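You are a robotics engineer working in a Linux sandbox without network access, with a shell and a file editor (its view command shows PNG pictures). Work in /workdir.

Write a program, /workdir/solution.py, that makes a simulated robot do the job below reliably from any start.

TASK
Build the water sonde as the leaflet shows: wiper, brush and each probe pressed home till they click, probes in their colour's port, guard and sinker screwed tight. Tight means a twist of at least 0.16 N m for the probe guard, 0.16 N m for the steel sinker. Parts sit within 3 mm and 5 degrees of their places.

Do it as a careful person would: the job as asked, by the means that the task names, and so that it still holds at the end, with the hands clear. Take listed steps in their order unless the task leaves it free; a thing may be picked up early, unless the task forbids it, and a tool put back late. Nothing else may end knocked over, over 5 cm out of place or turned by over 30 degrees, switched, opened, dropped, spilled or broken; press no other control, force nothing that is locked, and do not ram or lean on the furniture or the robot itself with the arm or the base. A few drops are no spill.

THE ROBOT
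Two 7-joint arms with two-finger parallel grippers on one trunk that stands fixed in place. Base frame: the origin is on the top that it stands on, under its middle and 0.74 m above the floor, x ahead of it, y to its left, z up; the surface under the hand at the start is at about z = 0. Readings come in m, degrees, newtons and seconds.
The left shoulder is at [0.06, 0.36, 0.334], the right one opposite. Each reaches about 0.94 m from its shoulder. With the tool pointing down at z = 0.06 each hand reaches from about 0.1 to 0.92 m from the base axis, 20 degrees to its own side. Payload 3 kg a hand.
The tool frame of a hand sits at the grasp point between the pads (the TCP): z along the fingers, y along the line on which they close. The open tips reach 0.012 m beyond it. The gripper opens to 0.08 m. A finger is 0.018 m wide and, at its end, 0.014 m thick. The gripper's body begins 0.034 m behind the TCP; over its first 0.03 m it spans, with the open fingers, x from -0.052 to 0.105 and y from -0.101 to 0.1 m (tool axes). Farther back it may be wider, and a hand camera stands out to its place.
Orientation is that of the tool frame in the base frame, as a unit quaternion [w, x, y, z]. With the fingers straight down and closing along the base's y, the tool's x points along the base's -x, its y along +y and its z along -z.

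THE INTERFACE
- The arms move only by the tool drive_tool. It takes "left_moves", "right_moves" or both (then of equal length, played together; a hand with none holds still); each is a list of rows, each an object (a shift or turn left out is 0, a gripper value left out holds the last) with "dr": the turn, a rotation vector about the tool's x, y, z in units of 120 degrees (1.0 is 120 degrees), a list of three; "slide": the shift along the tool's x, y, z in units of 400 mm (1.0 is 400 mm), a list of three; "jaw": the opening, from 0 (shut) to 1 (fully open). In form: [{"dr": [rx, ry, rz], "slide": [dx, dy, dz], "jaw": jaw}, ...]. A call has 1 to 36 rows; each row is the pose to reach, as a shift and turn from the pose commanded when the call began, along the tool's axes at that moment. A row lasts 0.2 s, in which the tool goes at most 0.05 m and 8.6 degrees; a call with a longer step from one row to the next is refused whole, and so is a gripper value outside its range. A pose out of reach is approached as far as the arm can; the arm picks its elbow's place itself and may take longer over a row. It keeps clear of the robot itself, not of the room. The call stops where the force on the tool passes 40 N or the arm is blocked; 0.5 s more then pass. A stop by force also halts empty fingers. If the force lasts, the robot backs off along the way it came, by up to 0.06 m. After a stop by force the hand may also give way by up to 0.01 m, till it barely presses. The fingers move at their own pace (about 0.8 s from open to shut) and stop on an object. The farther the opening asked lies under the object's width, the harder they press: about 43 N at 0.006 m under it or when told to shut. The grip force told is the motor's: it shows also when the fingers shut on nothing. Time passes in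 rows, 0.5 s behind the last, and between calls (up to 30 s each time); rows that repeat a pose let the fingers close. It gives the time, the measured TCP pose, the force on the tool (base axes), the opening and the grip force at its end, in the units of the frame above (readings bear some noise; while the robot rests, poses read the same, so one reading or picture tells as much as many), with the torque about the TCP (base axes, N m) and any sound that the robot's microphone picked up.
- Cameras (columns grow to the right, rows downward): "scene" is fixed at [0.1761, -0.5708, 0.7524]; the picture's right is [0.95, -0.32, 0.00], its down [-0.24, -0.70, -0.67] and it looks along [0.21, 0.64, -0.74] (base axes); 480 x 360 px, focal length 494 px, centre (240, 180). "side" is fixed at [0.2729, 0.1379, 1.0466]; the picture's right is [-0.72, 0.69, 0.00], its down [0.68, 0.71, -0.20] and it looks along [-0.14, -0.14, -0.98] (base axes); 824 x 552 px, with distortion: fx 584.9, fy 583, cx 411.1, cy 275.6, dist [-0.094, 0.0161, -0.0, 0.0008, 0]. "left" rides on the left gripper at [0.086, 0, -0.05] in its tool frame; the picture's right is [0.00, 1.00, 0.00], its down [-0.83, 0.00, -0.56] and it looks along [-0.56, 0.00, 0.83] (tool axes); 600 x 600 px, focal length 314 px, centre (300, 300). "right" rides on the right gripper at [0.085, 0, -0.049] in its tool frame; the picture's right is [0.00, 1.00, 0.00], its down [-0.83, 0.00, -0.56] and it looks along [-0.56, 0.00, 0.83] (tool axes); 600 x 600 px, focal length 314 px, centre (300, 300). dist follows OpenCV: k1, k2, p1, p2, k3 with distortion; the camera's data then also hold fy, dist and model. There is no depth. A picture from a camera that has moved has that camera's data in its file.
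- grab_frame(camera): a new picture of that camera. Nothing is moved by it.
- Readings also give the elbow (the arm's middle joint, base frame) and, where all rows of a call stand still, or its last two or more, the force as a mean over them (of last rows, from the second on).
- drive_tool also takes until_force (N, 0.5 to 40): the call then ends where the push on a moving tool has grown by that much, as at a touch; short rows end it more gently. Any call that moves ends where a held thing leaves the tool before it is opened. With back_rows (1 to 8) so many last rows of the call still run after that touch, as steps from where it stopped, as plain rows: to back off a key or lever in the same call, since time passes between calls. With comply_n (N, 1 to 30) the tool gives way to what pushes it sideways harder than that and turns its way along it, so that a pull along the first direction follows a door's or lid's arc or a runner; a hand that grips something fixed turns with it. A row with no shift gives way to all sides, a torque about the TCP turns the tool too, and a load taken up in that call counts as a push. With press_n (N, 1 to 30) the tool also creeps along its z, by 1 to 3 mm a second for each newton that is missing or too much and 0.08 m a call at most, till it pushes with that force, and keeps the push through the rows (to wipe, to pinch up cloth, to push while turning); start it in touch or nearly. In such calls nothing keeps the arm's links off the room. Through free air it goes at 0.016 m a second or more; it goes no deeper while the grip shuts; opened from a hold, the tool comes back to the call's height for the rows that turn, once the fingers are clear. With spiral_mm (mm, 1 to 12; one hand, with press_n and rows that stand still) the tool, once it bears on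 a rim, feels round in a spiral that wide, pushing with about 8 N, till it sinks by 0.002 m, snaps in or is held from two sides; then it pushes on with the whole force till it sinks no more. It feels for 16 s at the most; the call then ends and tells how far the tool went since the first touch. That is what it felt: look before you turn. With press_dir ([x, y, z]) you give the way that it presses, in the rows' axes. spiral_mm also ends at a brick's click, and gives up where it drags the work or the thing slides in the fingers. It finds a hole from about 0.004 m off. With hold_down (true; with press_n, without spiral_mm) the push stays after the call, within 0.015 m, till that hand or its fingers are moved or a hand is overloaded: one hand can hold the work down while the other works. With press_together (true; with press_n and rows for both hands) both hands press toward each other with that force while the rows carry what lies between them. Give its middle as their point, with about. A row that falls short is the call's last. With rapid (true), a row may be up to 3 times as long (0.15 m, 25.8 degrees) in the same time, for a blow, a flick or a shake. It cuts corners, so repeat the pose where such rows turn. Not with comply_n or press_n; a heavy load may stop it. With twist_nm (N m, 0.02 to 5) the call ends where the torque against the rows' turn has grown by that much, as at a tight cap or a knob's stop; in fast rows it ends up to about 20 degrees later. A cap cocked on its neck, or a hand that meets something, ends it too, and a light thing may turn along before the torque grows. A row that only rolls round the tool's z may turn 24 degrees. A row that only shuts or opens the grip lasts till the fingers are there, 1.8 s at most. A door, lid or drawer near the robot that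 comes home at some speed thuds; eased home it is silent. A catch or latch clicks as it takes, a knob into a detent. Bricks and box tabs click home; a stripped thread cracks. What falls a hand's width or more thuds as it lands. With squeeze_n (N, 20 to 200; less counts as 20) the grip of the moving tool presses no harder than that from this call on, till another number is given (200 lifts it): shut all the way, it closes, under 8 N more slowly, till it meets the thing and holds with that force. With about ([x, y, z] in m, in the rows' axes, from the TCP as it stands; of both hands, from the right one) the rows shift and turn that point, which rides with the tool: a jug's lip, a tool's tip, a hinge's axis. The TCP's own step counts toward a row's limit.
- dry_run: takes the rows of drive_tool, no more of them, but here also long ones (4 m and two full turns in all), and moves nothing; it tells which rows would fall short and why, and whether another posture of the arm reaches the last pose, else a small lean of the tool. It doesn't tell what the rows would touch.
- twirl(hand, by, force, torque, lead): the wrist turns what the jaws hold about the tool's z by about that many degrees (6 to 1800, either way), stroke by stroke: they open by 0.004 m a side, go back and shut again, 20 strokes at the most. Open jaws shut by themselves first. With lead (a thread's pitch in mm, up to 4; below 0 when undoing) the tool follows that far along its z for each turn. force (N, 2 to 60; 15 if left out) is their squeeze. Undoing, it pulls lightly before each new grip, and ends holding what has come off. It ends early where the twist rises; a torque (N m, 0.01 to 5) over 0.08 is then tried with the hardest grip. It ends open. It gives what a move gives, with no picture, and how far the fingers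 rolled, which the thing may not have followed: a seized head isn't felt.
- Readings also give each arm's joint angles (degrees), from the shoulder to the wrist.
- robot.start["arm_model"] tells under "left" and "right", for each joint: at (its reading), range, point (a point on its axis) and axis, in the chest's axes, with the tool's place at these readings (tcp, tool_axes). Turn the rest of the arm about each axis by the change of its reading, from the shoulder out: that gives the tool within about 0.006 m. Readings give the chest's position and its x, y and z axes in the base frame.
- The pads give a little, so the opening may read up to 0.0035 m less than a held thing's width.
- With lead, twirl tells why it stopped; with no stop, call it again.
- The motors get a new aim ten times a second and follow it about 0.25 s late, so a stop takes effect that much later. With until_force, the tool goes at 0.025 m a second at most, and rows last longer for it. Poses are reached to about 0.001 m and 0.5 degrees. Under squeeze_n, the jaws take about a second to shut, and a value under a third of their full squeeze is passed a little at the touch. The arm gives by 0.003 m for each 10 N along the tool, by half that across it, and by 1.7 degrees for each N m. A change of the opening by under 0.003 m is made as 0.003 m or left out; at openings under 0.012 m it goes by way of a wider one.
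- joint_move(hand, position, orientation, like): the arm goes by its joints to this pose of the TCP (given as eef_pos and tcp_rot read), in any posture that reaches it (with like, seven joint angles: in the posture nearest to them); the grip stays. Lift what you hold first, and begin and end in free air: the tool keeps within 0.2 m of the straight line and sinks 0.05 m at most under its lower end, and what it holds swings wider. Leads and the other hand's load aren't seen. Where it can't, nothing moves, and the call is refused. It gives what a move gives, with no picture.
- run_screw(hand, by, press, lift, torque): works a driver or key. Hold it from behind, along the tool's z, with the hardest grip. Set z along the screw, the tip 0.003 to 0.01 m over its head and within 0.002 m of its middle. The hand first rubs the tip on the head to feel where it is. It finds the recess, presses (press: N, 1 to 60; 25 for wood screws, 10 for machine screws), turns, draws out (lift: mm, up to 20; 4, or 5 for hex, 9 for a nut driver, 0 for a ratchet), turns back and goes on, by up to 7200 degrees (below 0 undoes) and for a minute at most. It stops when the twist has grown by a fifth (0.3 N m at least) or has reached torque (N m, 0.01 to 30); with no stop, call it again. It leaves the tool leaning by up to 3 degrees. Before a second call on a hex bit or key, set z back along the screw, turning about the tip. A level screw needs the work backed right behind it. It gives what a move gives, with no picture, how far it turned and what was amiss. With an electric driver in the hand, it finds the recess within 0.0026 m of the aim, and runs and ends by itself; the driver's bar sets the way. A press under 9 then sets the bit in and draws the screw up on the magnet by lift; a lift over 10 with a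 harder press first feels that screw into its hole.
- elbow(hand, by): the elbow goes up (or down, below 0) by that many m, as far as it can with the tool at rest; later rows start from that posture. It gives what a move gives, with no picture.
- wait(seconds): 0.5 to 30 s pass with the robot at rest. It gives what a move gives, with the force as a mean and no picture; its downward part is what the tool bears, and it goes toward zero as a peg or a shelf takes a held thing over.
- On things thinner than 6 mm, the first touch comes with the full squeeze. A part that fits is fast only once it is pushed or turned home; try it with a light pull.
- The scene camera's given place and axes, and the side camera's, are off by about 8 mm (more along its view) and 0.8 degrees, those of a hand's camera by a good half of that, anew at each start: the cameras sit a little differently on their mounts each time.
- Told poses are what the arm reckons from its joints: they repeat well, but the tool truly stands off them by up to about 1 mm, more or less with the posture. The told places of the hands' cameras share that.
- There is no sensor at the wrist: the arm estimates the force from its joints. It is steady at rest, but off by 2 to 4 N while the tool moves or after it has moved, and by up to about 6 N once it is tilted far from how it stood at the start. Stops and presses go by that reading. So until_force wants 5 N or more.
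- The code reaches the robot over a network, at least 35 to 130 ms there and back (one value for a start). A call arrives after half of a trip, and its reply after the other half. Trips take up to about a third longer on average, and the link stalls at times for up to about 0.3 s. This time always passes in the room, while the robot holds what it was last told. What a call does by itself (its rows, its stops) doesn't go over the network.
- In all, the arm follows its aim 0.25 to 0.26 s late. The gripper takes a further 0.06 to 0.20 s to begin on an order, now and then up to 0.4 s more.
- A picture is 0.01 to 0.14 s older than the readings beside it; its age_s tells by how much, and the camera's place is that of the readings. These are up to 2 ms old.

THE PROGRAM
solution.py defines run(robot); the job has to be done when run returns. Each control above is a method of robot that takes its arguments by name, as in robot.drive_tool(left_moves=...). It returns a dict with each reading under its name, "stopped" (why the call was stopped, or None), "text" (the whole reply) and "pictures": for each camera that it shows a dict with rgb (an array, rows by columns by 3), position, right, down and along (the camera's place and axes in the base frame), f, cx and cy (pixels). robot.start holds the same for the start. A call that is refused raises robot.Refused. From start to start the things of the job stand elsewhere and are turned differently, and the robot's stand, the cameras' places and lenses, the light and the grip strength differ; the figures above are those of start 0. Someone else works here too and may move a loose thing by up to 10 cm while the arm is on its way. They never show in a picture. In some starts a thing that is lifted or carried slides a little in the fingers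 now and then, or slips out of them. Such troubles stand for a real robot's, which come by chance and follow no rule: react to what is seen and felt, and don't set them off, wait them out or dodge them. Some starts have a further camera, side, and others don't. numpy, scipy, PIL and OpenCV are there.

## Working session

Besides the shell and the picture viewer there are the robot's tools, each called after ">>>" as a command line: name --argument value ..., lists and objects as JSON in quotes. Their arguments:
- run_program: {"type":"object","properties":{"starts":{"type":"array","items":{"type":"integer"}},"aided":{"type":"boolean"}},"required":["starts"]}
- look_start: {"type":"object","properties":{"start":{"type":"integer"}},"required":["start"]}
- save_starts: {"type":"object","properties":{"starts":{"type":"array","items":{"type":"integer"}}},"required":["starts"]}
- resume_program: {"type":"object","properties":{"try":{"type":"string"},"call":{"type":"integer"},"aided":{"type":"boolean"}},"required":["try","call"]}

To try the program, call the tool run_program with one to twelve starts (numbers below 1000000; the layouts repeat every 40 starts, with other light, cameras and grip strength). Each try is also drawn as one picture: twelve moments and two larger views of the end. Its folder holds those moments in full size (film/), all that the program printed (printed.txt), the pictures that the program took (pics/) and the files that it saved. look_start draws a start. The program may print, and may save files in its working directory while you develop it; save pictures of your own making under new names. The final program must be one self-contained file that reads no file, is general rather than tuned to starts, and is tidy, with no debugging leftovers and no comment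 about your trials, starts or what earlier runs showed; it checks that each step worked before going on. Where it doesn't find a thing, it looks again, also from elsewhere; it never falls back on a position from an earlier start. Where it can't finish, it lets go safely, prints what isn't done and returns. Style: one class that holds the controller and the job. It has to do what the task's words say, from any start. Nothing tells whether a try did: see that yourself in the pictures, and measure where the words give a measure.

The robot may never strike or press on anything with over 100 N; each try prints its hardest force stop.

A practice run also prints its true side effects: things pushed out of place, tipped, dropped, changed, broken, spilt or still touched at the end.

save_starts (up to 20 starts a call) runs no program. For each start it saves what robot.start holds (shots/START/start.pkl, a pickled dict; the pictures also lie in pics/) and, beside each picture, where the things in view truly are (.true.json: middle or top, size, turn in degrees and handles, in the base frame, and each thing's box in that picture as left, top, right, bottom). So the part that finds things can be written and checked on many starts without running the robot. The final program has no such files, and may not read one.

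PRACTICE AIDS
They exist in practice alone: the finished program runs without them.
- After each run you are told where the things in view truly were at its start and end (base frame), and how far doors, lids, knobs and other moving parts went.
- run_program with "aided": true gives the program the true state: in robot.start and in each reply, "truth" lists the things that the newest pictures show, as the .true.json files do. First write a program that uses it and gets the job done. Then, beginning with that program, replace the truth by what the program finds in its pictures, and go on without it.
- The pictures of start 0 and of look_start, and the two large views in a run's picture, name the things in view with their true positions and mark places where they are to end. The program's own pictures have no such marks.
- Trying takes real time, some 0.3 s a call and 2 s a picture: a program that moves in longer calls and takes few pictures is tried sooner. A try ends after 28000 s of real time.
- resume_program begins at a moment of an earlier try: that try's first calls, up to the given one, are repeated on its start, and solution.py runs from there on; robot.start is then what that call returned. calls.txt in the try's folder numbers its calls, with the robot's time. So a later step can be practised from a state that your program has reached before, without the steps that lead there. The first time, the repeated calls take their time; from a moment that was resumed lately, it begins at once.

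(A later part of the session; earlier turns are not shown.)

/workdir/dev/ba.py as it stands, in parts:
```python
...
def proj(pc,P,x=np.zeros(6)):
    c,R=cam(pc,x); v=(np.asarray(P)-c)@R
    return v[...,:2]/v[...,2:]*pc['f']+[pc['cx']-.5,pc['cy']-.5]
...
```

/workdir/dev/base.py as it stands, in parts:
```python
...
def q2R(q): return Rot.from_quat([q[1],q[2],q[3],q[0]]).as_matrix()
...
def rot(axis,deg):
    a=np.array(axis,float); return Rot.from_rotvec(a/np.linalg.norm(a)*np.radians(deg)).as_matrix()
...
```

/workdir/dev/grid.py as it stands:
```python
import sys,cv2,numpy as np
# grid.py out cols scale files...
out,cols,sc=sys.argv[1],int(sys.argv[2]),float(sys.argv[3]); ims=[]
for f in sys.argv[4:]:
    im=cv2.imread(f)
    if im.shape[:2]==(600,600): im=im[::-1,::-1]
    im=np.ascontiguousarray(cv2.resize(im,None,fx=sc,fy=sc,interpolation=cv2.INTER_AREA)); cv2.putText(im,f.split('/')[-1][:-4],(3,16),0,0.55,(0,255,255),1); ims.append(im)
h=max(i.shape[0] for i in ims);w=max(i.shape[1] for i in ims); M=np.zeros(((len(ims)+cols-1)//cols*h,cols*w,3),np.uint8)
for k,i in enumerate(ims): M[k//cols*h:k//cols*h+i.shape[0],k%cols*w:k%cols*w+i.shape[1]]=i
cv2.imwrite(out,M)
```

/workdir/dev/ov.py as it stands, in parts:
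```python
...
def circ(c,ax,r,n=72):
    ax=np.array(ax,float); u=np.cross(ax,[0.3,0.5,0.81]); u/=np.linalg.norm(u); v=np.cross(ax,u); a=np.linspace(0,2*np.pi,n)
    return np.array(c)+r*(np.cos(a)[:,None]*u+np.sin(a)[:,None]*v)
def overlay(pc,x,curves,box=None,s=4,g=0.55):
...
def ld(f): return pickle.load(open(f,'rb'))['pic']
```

View /tmp/g.png

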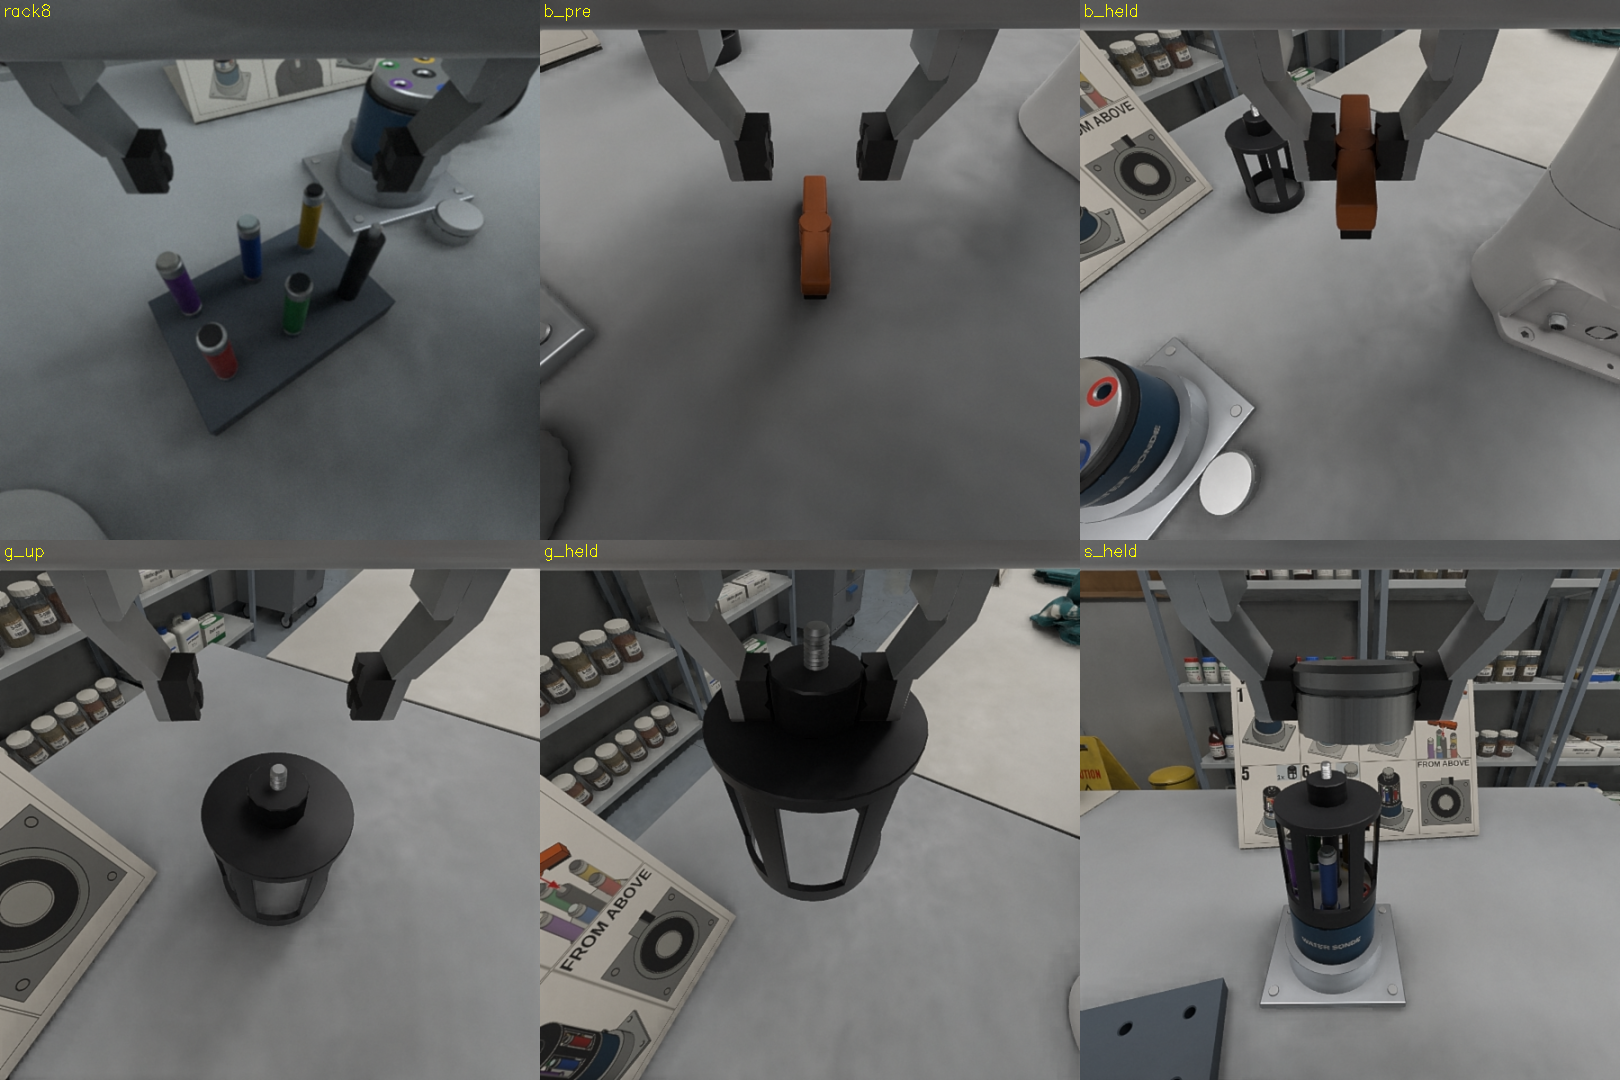

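```bash
cd /workdir; python - <<'EOF'
import cv2,numpy as np
ims=[]
for pre in('pre','held','over'):
    row=[]
    for n in('wip','aci','con','nit','oxy','tur'):
        im=cv2.imread(f'runs/007_start0/{pre}_{n}.png')[::-1,::-1]
        row.append(cv2.resize(im[90:400,230:370],None,fx=1.8,fy=1.5,interpolation=cv2.INTER_CUBIC))
    ims.append(np.hstack(row))
cv2.imwrite('/tmp/g.png',np.clip(np.vstack(ims)*1.3,0,255).astype(np.uint8))
EOF
cat dev/ov.py | head -30
```

```text
from ba import *
def circ(c,ax,r,n=72):
    ax=np.array(ax,float); u=np.cross(ax,[0.3,0.5,0.81]); u/=np.linalg.norm(u); v=np.cross(ax,u); a=np.linspace(0,2*np.pi,n)
    return np.array(c)+r*(np.cos(a)[:,None]*u+np.sin(a)[:,None]*v)
def overlay(pc,x,curves,box=None,s=4,g=0.55):
    uvs=[proj(pc,c,x) for c in curves]
    if box is None:
        a=np.vstack(uvs); lo=np.clip(a.min(0)-15,0,590).astype(int); hi=np.clip(a.max(0)+15,10,600).astype(int)
    else: lo,hi=np.array(box[:2]),np.array(box[2:])
    im=(255*(pc['rgb'][lo[1]:hi[1],lo[0]:hi[0],::-1]/255.)**g).astype(np.uint8); im=cv2.resize(im,None,fx=s,fy=s,interpolation=cv2.INTER_CUBIC)
    for uv in uvs:
        for p in (uv-lo+.5)*s-.5: cv2.circle(im,(int(round(p[0])),int(round(p[1]))),1,(0,255,255),-1)
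    return im[::-1,::-1]
def row(ims,out='/tmp/m.png'):
    H=max(i.shape[0] for i in ims); cv2.imwrite(out,np.hstack([np.pad(i,((0,H-i.shape[0]),(0,4),(0,0))) for i in ims]))
def ld(f): return pickle.load(open(f,'rb'))['pic']
```

View /tmp/g.png

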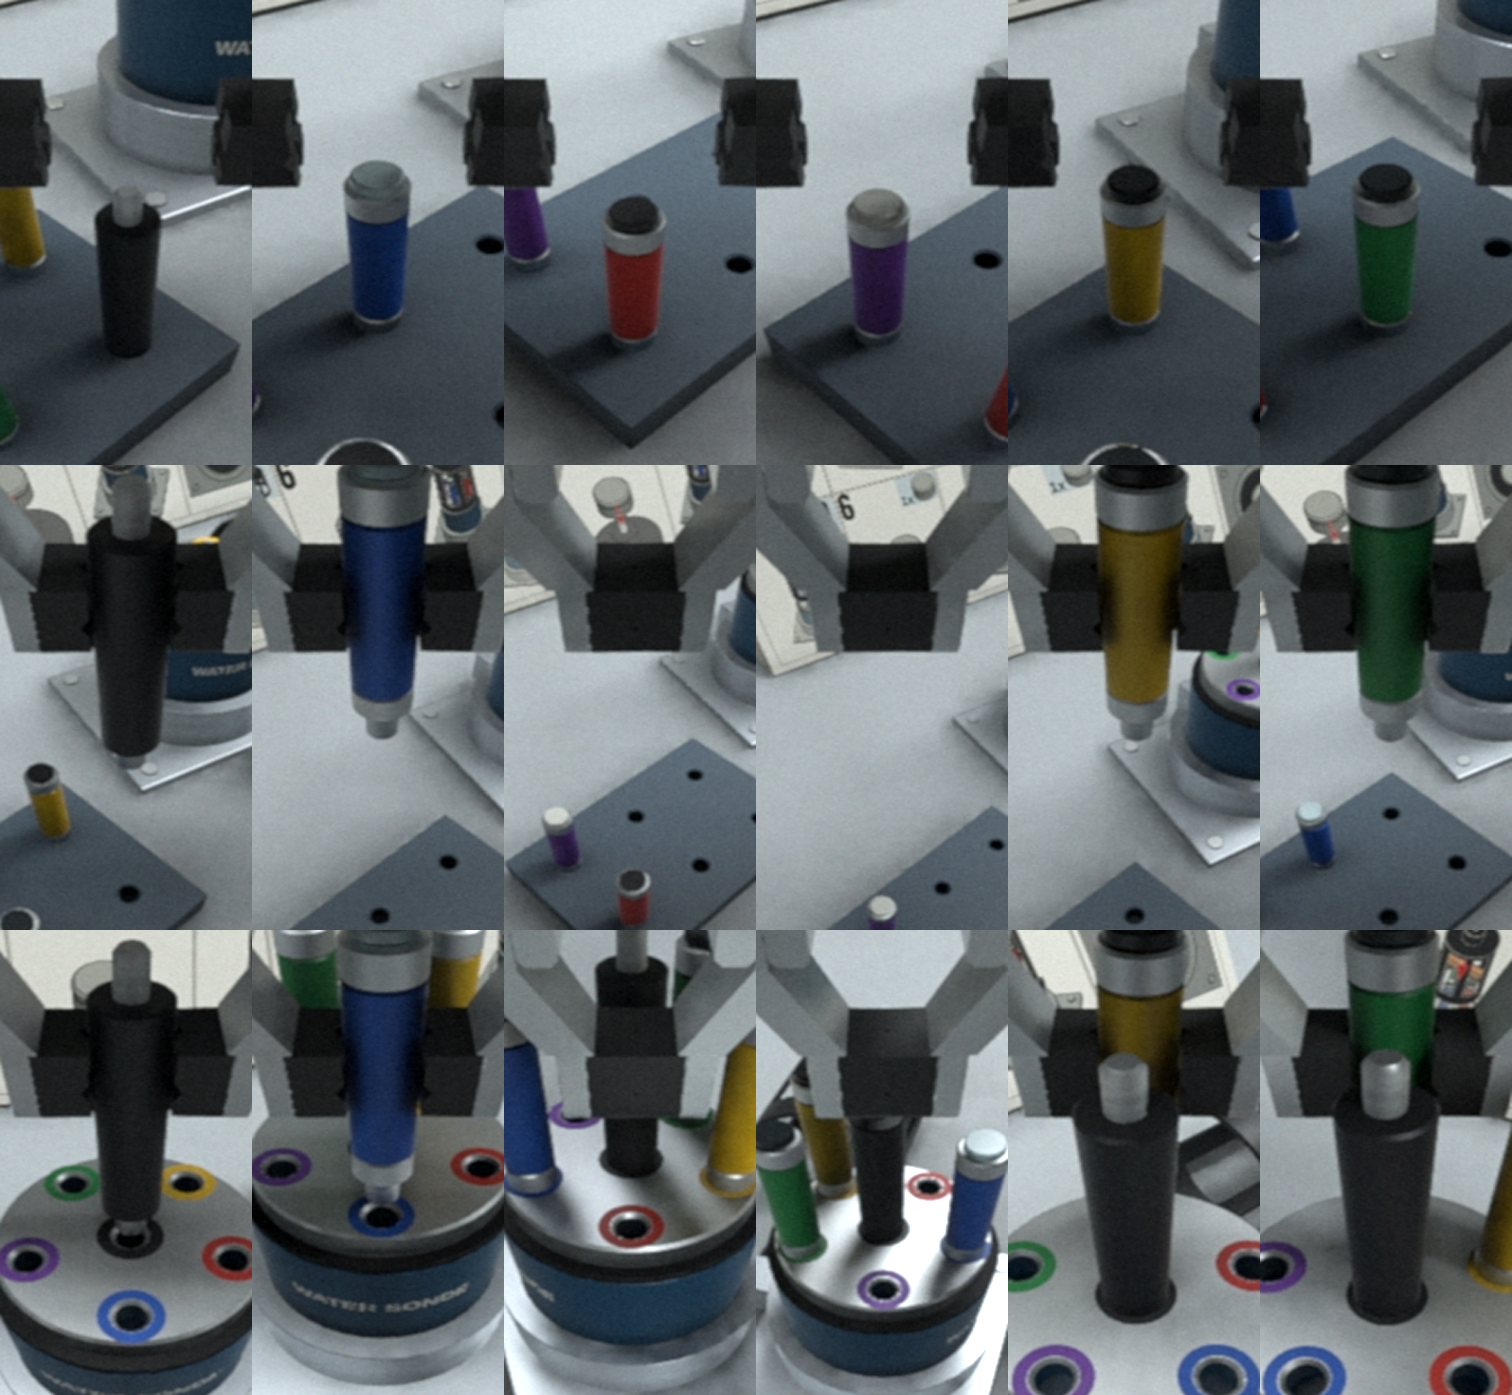

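```bash
cd /workdir/dev; cat > ov2.py <<'EOF'
from ov import *
def seg(a,b,n=40): return np.linspace(a,b,n)
def box(lo,hi,T=np.eye(4)):
    c=np.array([[(lo,hi)[i][0],(lo,hi)[j][1],(lo,hi)[k][2]] for i in(0,1) for j in(0,1) for k in(0,1)],float); c=c@T[:3,:3].T+T[:3,3]
    return [seg(c[a],c[b]) for a in range(8) for b in range(a) if bin(a^b).count('1')==1]
def tool(d,h):
    T=np.eye(4); T[:3,:3]=q2R(d['state'][h+'_tcp_rot']); T[:3,3]=d['state'][h+'_eef_pos']; return T
EOF
cd ..; python - <<'EOF'
import sys; sys.path.insert(0,'dev')
from ov2 import *
import json
ims=[]
for s in (0,1,2,3,4,5,6,7,8,10,11,12):
    d=pickle.load(open(f'shots/{s}/start.pkl','rb')); 
    for cam_ in ('scene',):
        pc=d['pictures'][cam_]
        uv=proj(pc,np.array([0,0,0.15]))
        if 0<uv[0]<480 and 0<uv[1]<360: print(s,cam_,uv)
pc=ld('runs/015_start44/v2.pkl'); x=np.zeros(6)
for k in(1,2,3):
    pc=ld(f'runs/015_start44/v{k}.pkl')
    cur=box([-0.03,-0.03,0.0],[0.06,0.03,0.09])+[circ([0.0,0,0.0],[0,0,1],0.05)]
    for sy in(1,-1): cur+=[circ([0.06,0.36*sy,z],[0,0,1],0.075) for z in(0,0.14)]
    ims.append(overlay(pc,x,cur,box=(0,0,600,150),s=2))
cv2.imwrite('/tmp/m.png',np.vstack(ims))
EOF
python dev/grid.py /tmp/g.png 4 0.8 shots/{2,6,10,12,28,24,13,20}/pics/000_scene.png
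```

```text
0 scene [ 16.6144 207.1772]
1 scene [166.3534 119.1023]
2 scene [304.7694 139.4008]
4 scene [461.8262 208.6529]
5 scene [135.2217 100.7256]
6 scene [216.2551 231.5311]
7 scene [297.8739 298.3127]
8 scene [ 93.4643 183.9747]
10 scene [190.4413 113.9085]
11 scene [448.6874 153.9114]
12 scene [283.0653  89.7528]
```

View /tmp/m.png

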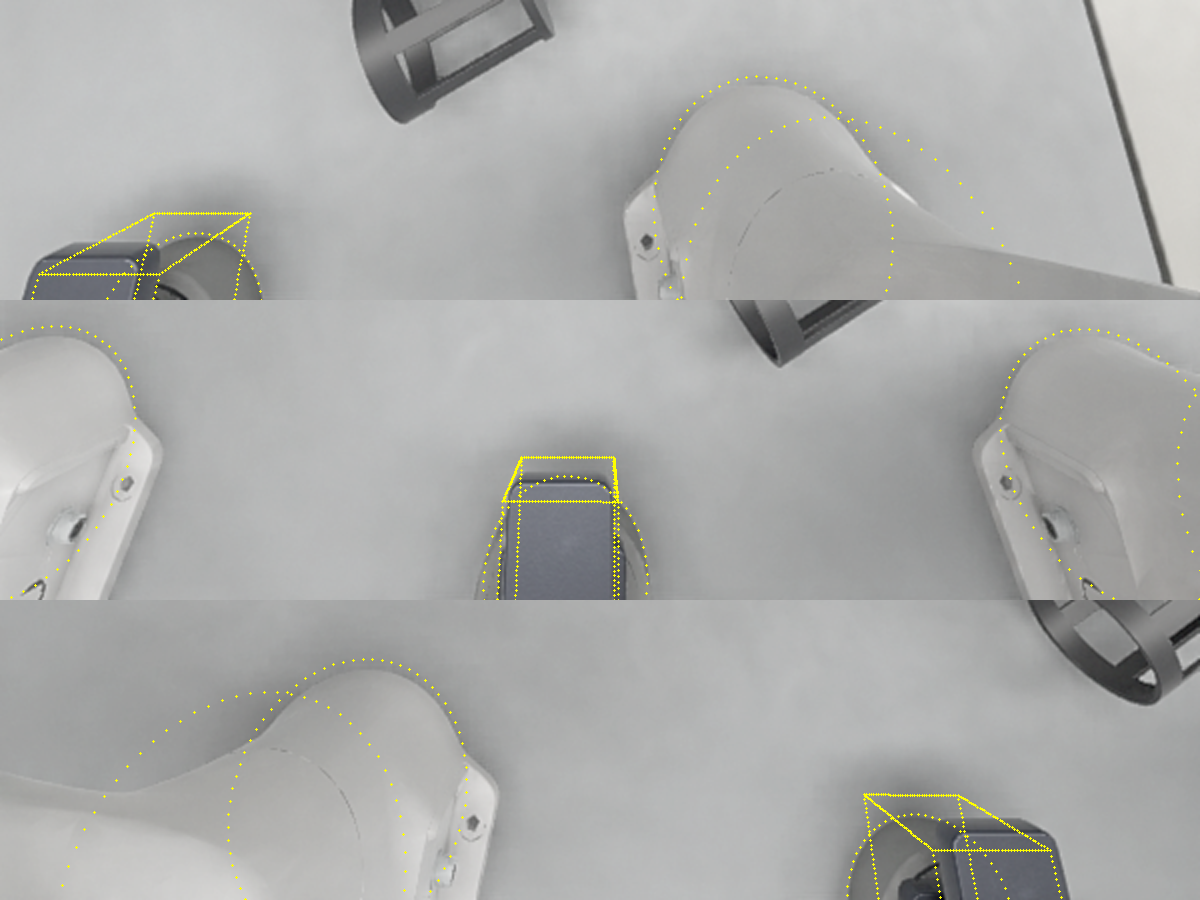

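View /tmp/g.png

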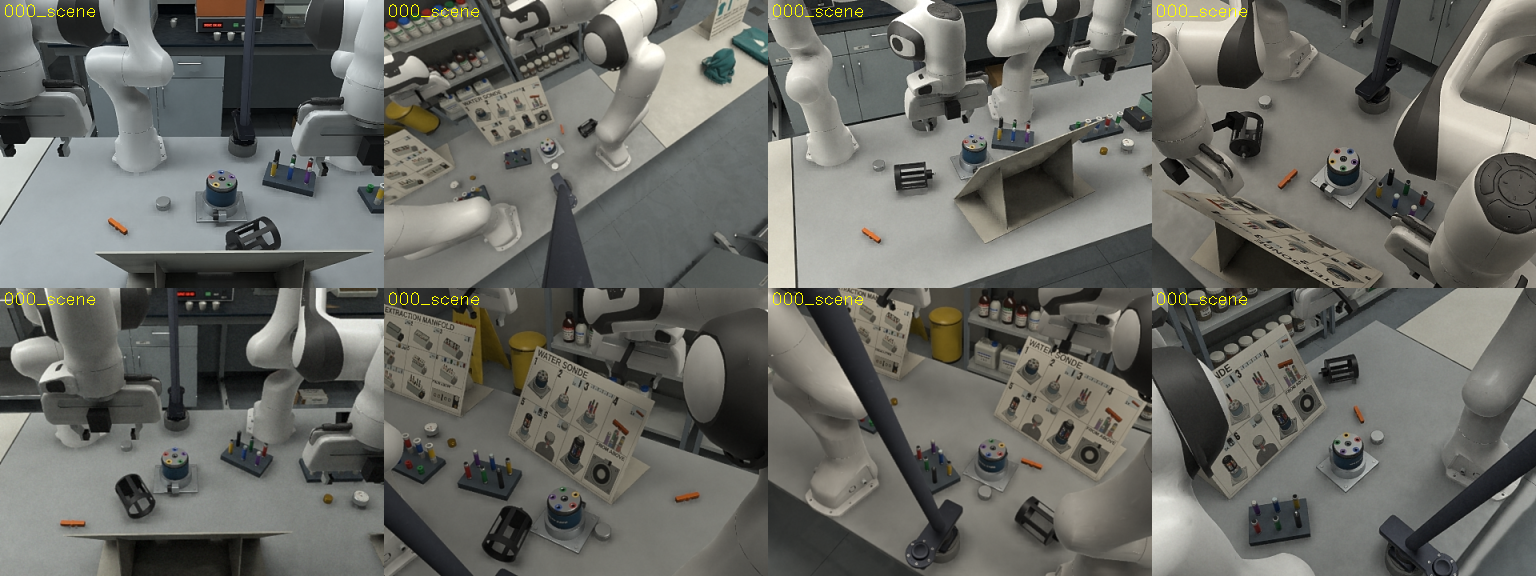

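```bash
mkdir -p /workdir/src; cd /workdir; python - <<'EOF'
import sys; sys.path.insert(0,'dev')
from ov2 import *
xl=np.load('/tmp/cal0_left.npy'); xr=np.load('/tmp/cal0_right.npy'); print(xl,xr)
d=pickle.load(open('runs/010_start0/b_pre.pkl','rb')); print({k:(v if k!='rgb' else v.shape) for k,v in d['pic'].items()})
T=tool(d,'left'); g=d['state']['left_finger_gap']; print(g)
cur=[]
for s in(1,-1):
    cur+=box([-0.009,s*g/2,-0.009],[0.009,s*(g/2+0.014),0.012],T)
    cur+=box([-0.011,s*(g/2+0.018),-0.034],[0.011,s*(g/2+0.042),-0.034],T)
cur+=box([-0.03,-0.1,-0.034],[0.03,0.1,-0.034],T)
a=overlay(d['pic'],xl,cur,box=(70,370,330,600),s=3)
t=[t for t in d['truth'] if t['name']=='wiper brush'][0]; print(t)
Tb=np.eye(4); Tb[:3,:3]=rot([0,0,1],t['yaw']); Tb[:2,3]=t['centre'][:2]
cur=box([-0.034,-0.006,0.004],[0.034,0.006,0.0145],Tb)+[circ([*t['centre'][:2],0.0155],[0,0,1],0.007)]
b=overlay(d['pic'],xl,cur,s=4)
d=pickle.load(open('runs/006_start0/sinker21.pkl','rb'))
c=overlay(d['pic'],xl,[circ([0.207,-0.021,z],[0,0,1],0.021,36) for z in(0,0.022)],s=4,g=1)
d=pickle.load(open('runs/006_start0/brush20.pkl','rb'))
Tb=np.eye(4); Tb[:3,:3]=rot([0,0,1],125); Tb[:2,3]=[0.186,-0.161]
e=overlay(d['pic'],xl,[Tb[:3,3][None]+[[0,0,0.008]],Tb[:3,3][None]+[[0.03,0.03,0.008]],Tb[:3,3][None]+[[-0.03,-0.03,0.008]],Tb[:3,3][None]+[[0.03,-0.03,0.008]],Tb[:3,3][None]+[[-0.03,0.03,0.008]]],s=4)
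row([a,b,c],'/tmp/m.png'); cv2.imwrite('/tmp/g.png',e)
EOF
```

```text
[ 0.0024 -0.0022 -0.0066 -0.005  -0.0027  0.0055] [ 0.0007  0.002  -0.0118  0.0015  0.0043  0.0057]
{'position': array([ 0.136 , -0.0904,  0.1046]), 'right': array([ 0.8188,  0.5741, -0.0014]), 'down': array([ 0.4752, -0.6764,  0.5627]), 'along': array([ 0.3221, -0.4614, -0.8267]), 'f': 313.8, 'cx': 300.0, 'cy': 300.0, 'age_s': 0.048, 'rgb': (600, 600, 3)}
0.0322
{'name': 'wiper brush', 'centre': [0.186, -0.161, 0.008], 'size': [0.068, 0.015, 0.015], 'yaw': 125.0, 'tilt': 0, 'foot_top_z': [0.0, 0.015]}
```

View /tmp/m.png

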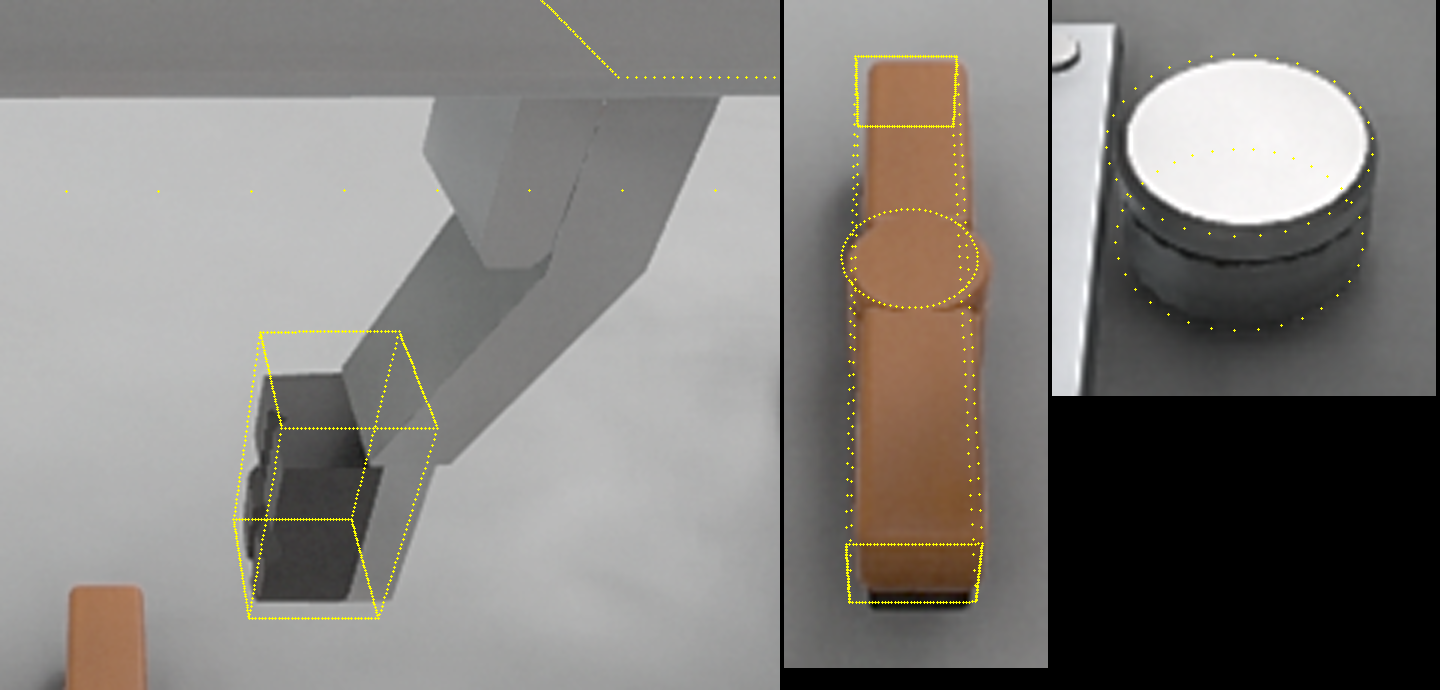

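View /tmp/g.png

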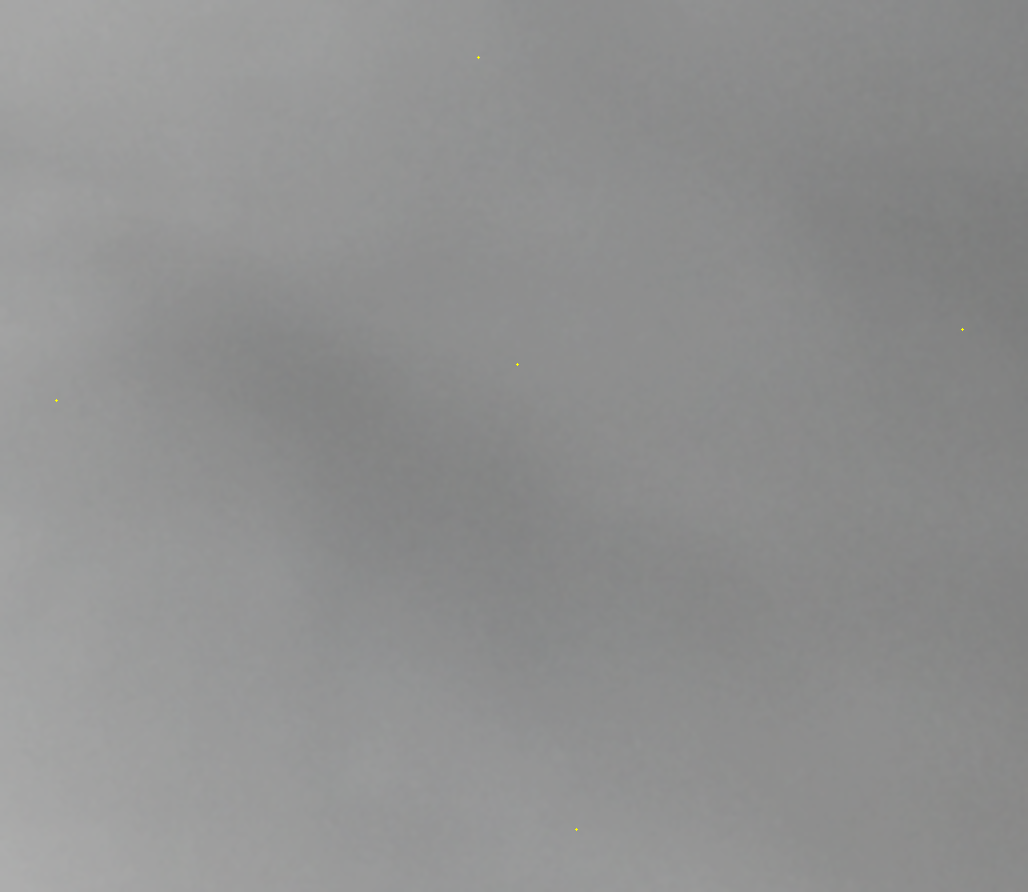

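```bash
cd /workdir; grep -hE "^(over|touch|press|more|ease|spir|open)" runs/00[789]_start0/printed.txt runs/010_start0/printed.txt | sed -e 's/T\[[^]]*\]//' -e 's/gf[0-9.]*//' -e 's/stopped in row.*/STOP/' | cut -c1-190 | head -64; python - <<'EOF'
import sys; sys.path.insert(0,'dev')
from ov2 import *
xl=np.load('/tmp/cal0_left.npy'); d=pickle.load(open('runs/010_start0/b_pre.pkl','rb')); T=tool(d,'left'); pc=d['pic']
c,R=cam(pc,xl); Ti=np.linalg.inv(T); c=Ti[:3,:3]@c+Ti[:3,3]; R=Ti[:3,:3]@R; print(c,R)
for X,Y in[(395,600),(437,464),(450,462),(645,272),(720,97),(253,600),(257,468),(370,465),(548,270),(608,97),(435,97),(425,152),(485,267),(343,372),(263,375)]:
    u,v=330-X/3-.5,600-Y/3-.5; r=R@[(u-299.5)/313.8,(v-299.5)/313.8,1]
    print((X,Y),[((c+r*(x-c[0])/r[0])[1:]*1e3-[16.1*np.sign(r[1]),0]).round(1) for x in(0.009,-0.009)])
EOF
```

```text
over       t15.8 p[0.2908, -0.0002, 0.1717] F[-1.4, 1.4, 2.0]  gap0.0151  [] {}
touch      t17.9 p[0.2906, 0.0001, 0.1636] F[-0.5, 0.0, 3.2]  gap0.0151  ["STOP
press      t20.7 p[0.2912, 0.0009, 0.1552] F[-4.6, -5.1, 27.9]  gap0.0151  ['heard: snap'] {'heard': 'snap'}
open       t22.5 p[0.2908, -0.0001, 0.1462] F[-1.1, 1.0, 2.0]  gap0.0241  [] {}
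over       t34.6 p[0.3131, -0.0177, 0.1587] F[-0.8, 0.8, 1.6]  gap0.0139  [] {}
touch      t37.0 p[0.3131, -0.0174, 0.1462] F[-1.0, -0.2, 0.0]  gap0.0139  ["STOP
press      t39.8 p[0.3137, -0.0168, 0.1411] F[-7.7, -7.9, 31.0]  gap0.0139  ['heard: snap'] {'heard': 'snap'}
open       t41.6 p[0.3135, -0.0178, 0.1326] F[-1.0, -0.3, 4.7]  gap0.0241  [] {}
over       t56.5 p[0.3143, 0.0168, 0.1586] F[0.2, 0.5, 0.3]  gap0.0139  [] {}
touch      t58.7 p[0.3136, 0.0173, 0.1478] F[0.4, 1.3, -1.0]  gap0.0139  ["STOP
press      t61.5 p[0.3142, 0.0179, 0.1404] F[-6.8, -7.9, 30.8]  gap0.0139  ['heard: snap'] {'heard': 'snap'}
open       t63.3 p[0.3142, 0.018, 0.133] F[-0.5, 1.6, 7.6]  gap0.0241  [] {}
over       t76.2 p[0.2636, -0.0005, 0.1583] F[-0.7, -0.6, 0.2]  gap0.0139  [] {}
touch      t77.9 p[0.2635, 0.0, 0.1527] F[0.1, -0.9, 2.0]  gap0.0139  ["STOP
press      t82.3 p[0.2623, 0.0009, 0.1408] F[-1.4, 0.7, 2.6]  gap0.0139  ['the right tool went since the first touch: [-0.001, 0.0008, -0.012]', 'heard: snap', 'STOP
open       t83.7 p[0.2619, 0.0006, 0.1408] F[0.3, 0.6, 1.2]  gap0.0238  [] {}
over       t99.8 p[0.2828, -0.0248, 0.1628] F[0.6, -1.0, 1.1]  gap0.0  [] {}
touch      t102.5 p[0.2822, -0.0252, 0.1426] F[-1.1, 0.0, 0.3]  gap0.0  [] {}
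press      t107.5 p[0.2835, -0.0212, 0.1326] F[-2.3, -1.6, 8.2]  gap0.0  ['the right tool went since the first touch: [0.0006, 0.0029, -0.0004]', 'stops so far: 1, the hardest at 40 N', 'STO
open       t110.1 p[0.2827, -0.0211, 0.1332] F[-6.6, -7.6, 14.4]  gap0.0229  ['stops so far: 1, the hardest at 40 N'] {'stops so far': '1, the hardest at 40 N'}
over       t124.1 p[0.2819, 0.0252, 0.2044] F[0.3, 0.8, 2.2]  gap0.0  ['stops so far: 1, the hardest at 40 N'] {'stops so far': '1, the hardest at 40 N'}
touch      t126.8 p[0.281, 0.0256, 0.1849] F[-1.0, 1.5, 0.9]  gap0.0  ['stops so far: 1, the hardest at 40 N'] {'stops so far': '1, the hardest at 40 N'}
press      t129.5 p[0.2829, 0.0261, 0.144] F[-2.5, -0.1, 28.0]  gap0.0  ['stops so far: 1, the hardest at 40 N'] {'stops so far': '1, the hardest at 40 N'}
open       t131.5 p[0.2813, 0.0252, 0.134] F[-0.3, 1.1, 0.8]  gap0.0241  ['stops so far: 1, the hardest at 40 N'] {'stops so far': '1, the hardest at 40 N'}
over   t97.6 p[0.2808, -0.0272, 0.1649] F[0.0, -0.1, 0.7]  gap0.0139 
touch  t99.2 p[0.2809, -0.0266, 0.1565] F[-0.8, 1.4, -1.5]  gap0.0139  STOP
press  t109.1 p[0.2799, -0.025, 0.1489] F[-1.0, 0.5, 2.2]  gap0.0136  the right tool went since the first touch: [-0.0019, 0.0016, -0.006] heard: snap STOP
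open   t112.0 p[0.2802, -0.0252, 0.1489] F[-0.8, 1.1, 2.9]  gap0.0238 
over   t124.8 p[0.2809, 0.0281, 0.1655] F[-0.4, 0.5, 0.6]  gap0.0136 
touch  t126.4 p[0.281, 0.0288, 0.1565] F[-0.4, 0.8, -1.9]  gap0.0136  STOP
press  t135.4 p[0.2776, 0.0293, 0.153] F[0.7, 1.5, 0.6]  gap0.0136  the right tool went since the first touch: [-0.0034, 0.0001, -0.0014] STOP
open   t138.3 p[0.2775, 0.0289, 0.1525] F[-0.4, 1.1, 1.5]  gap0.0238 
over   t96.6 p[0.2812, -0.0267, 0.1639] F[-0.3, 1.1, -0.5]  gap0.0139 
touch  t98.0 p[0.2813, -0.0264, 0.1576] F[0.0, -0.8, -0.7]  gap0.0139  STOP
press  t100.4 p[0.2816, -0.0259, 0.1493] F[-4.5, -7.1, 25.7]  gap0.0139  heard: snap
ease   t101.8 p[0.2814, -0.0263, 0.1493] F[0.9, 2.9, 1.6]  gap0.0139 
open   t102.8 p[0.2814, -0.0263, 0.1493] F[-0.1, 0.0, 2.0]  gap0.0238 
over   t115.9 p[0.281, 0.0275, 0.1648] F[0.9, 0.0, 0.8]  gap0.0139 
touch  t117.3 p[0.2812, 0.0277, 0.1594] F[0.2, -1.2, 2.7]  gap0.0139  STOP
press  t119.7 p[0.2814, 0.0287, 0.1539] F[-3.3, -4.4, 25.1]  gap0.0139 
ease   t121.0 p[0.281, 0.0282, 0.154] F[0.3, 1.8, 2.0]  gap0.0139 
open   t122.0 p[0.2812, 0.0276, 0.1544] F[-0.4, 0.9, 0.4]  gap0.0238 
over   t142.6 p[0.2195, -0.1099, 0.1231] F[-0.4, 0.7, 0.7]  gap0.0139 
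touch  t144.6 p[0.2197, -0.11, 0.105] F[-0.1, -0.2, 0.7]  gap0.0139 
press  t146.9 p[0.2198, -0.1091, 0.0675] F[-1.8, 2.2, 2.0]  gap0.0139 
ease   t148.3 p[0.2198, -0.1091, 0.0677] F[-1.9, 2.2, 2.0]  gap0.0139 
open   t149.5 p[0.2198, -0.1091, 0.0677] F[-1.8, 2.3, 2.1]  gap0.0238 
over   t96.5 p[0.2809, 0.0285, 0.164] F[-0.4, 0.6, -0.8]  gap0.0136 
touch  t97.9 p[0.2807, 0.0291, 0.1585] F[-0.2, -0.1, 1.9]  gap0.0136  STOP
press  t100.2 p[0.2813, 0.0292, 0.1487] F[-4.8, -7.9, 31.6]  gap0.0136  heard: snap
ease   t101.6 p[0.2808, 0.0289, 0.1487] F[1.6, 2.4, 4.8]  gap0.0136 
open   t102.6 p[0.2806, 0.0291, 0.1478] F[-0.3, 0.0, 1.9]  gap0.0238 
over   t145.3 p[0.289, -0.0003, 0.1948] F[-0.8, 0.0, 0.6]  gap0.0139 
touch  t147.2 p[0.2896, -0.0006, 0.1837] F[-0.2, -0.2, 2.4]  gap0.0139  STOP
press  t149.6 p[0.2904, -0.0034, 0.182] F[-2.6, 2.5, 29.5]  gap0.0139  heard: snap
ease   t151.0 p[0.2897, -0.0012, 0.1821] F[-0.3, -1.6, 3.0]  gap0.0139 
open   t152.0 p[0.2887, -0.001, 0.1808] F[-0.4, 0.3, 0.5]  gap0.0238 
touch  t170.0 p[0.29, -0.0002, 0.2132] F[-0.9, 0.6, 1.5]  gap0.0319  STOP
[ 0.0917  0.0016 -0.0546] [[-0.005  -0.8238 -0.5668]
 [ 1.     -0.0038 -0.0032]
 [ 0.0005 -0.5668  0.8238]]
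(395, 600) [array([-15.1,   9.6]), array([-22.3,  23.6])]
(437, 464) [array([-15. ,  -5.6]), array([-22.1,   5. ])]
(450, 462) [array([-16.1,  -5.8]), array([-23.5,   4.8])]
(645, 272) [array([-26.5, -21.6]), array([-36.2, -14.4])]
(720, 97) [array([-26.5, -32.4]), array([-36.1, -27.6])]
(253, 600) [array([-0.1,  9.5]), array([-3.9, 23.5])]
(257, 468) [array([ 1.7, -5.3]), array([-1.8,  5.5])]
(370, 465) [array([-8.8, -5.5]), array([-14.5,   5.1])]
(548, 270) [array([-18.8, -21.7]), array([-26.8, -14.5])]
(608, 97) [array([-18.7, -32.4]), array([-26.6, -27.6])]
(435, 97) [array([ -6.7, -32.4]), array([-12. , -27.6])]
(425, 152) [array([ -6.9, -29.3]), array([-12.2, -23.8])]
(485, 267) [array([-13.8, -21.9]), array([-20.6, -14.8])]
(343, 372) [array([ -4.4, -13.9]), array([-9.2, -5.1])]
(263, 375) [array([  2.4, -13.7]), array([-0.9, -4.8])]
```

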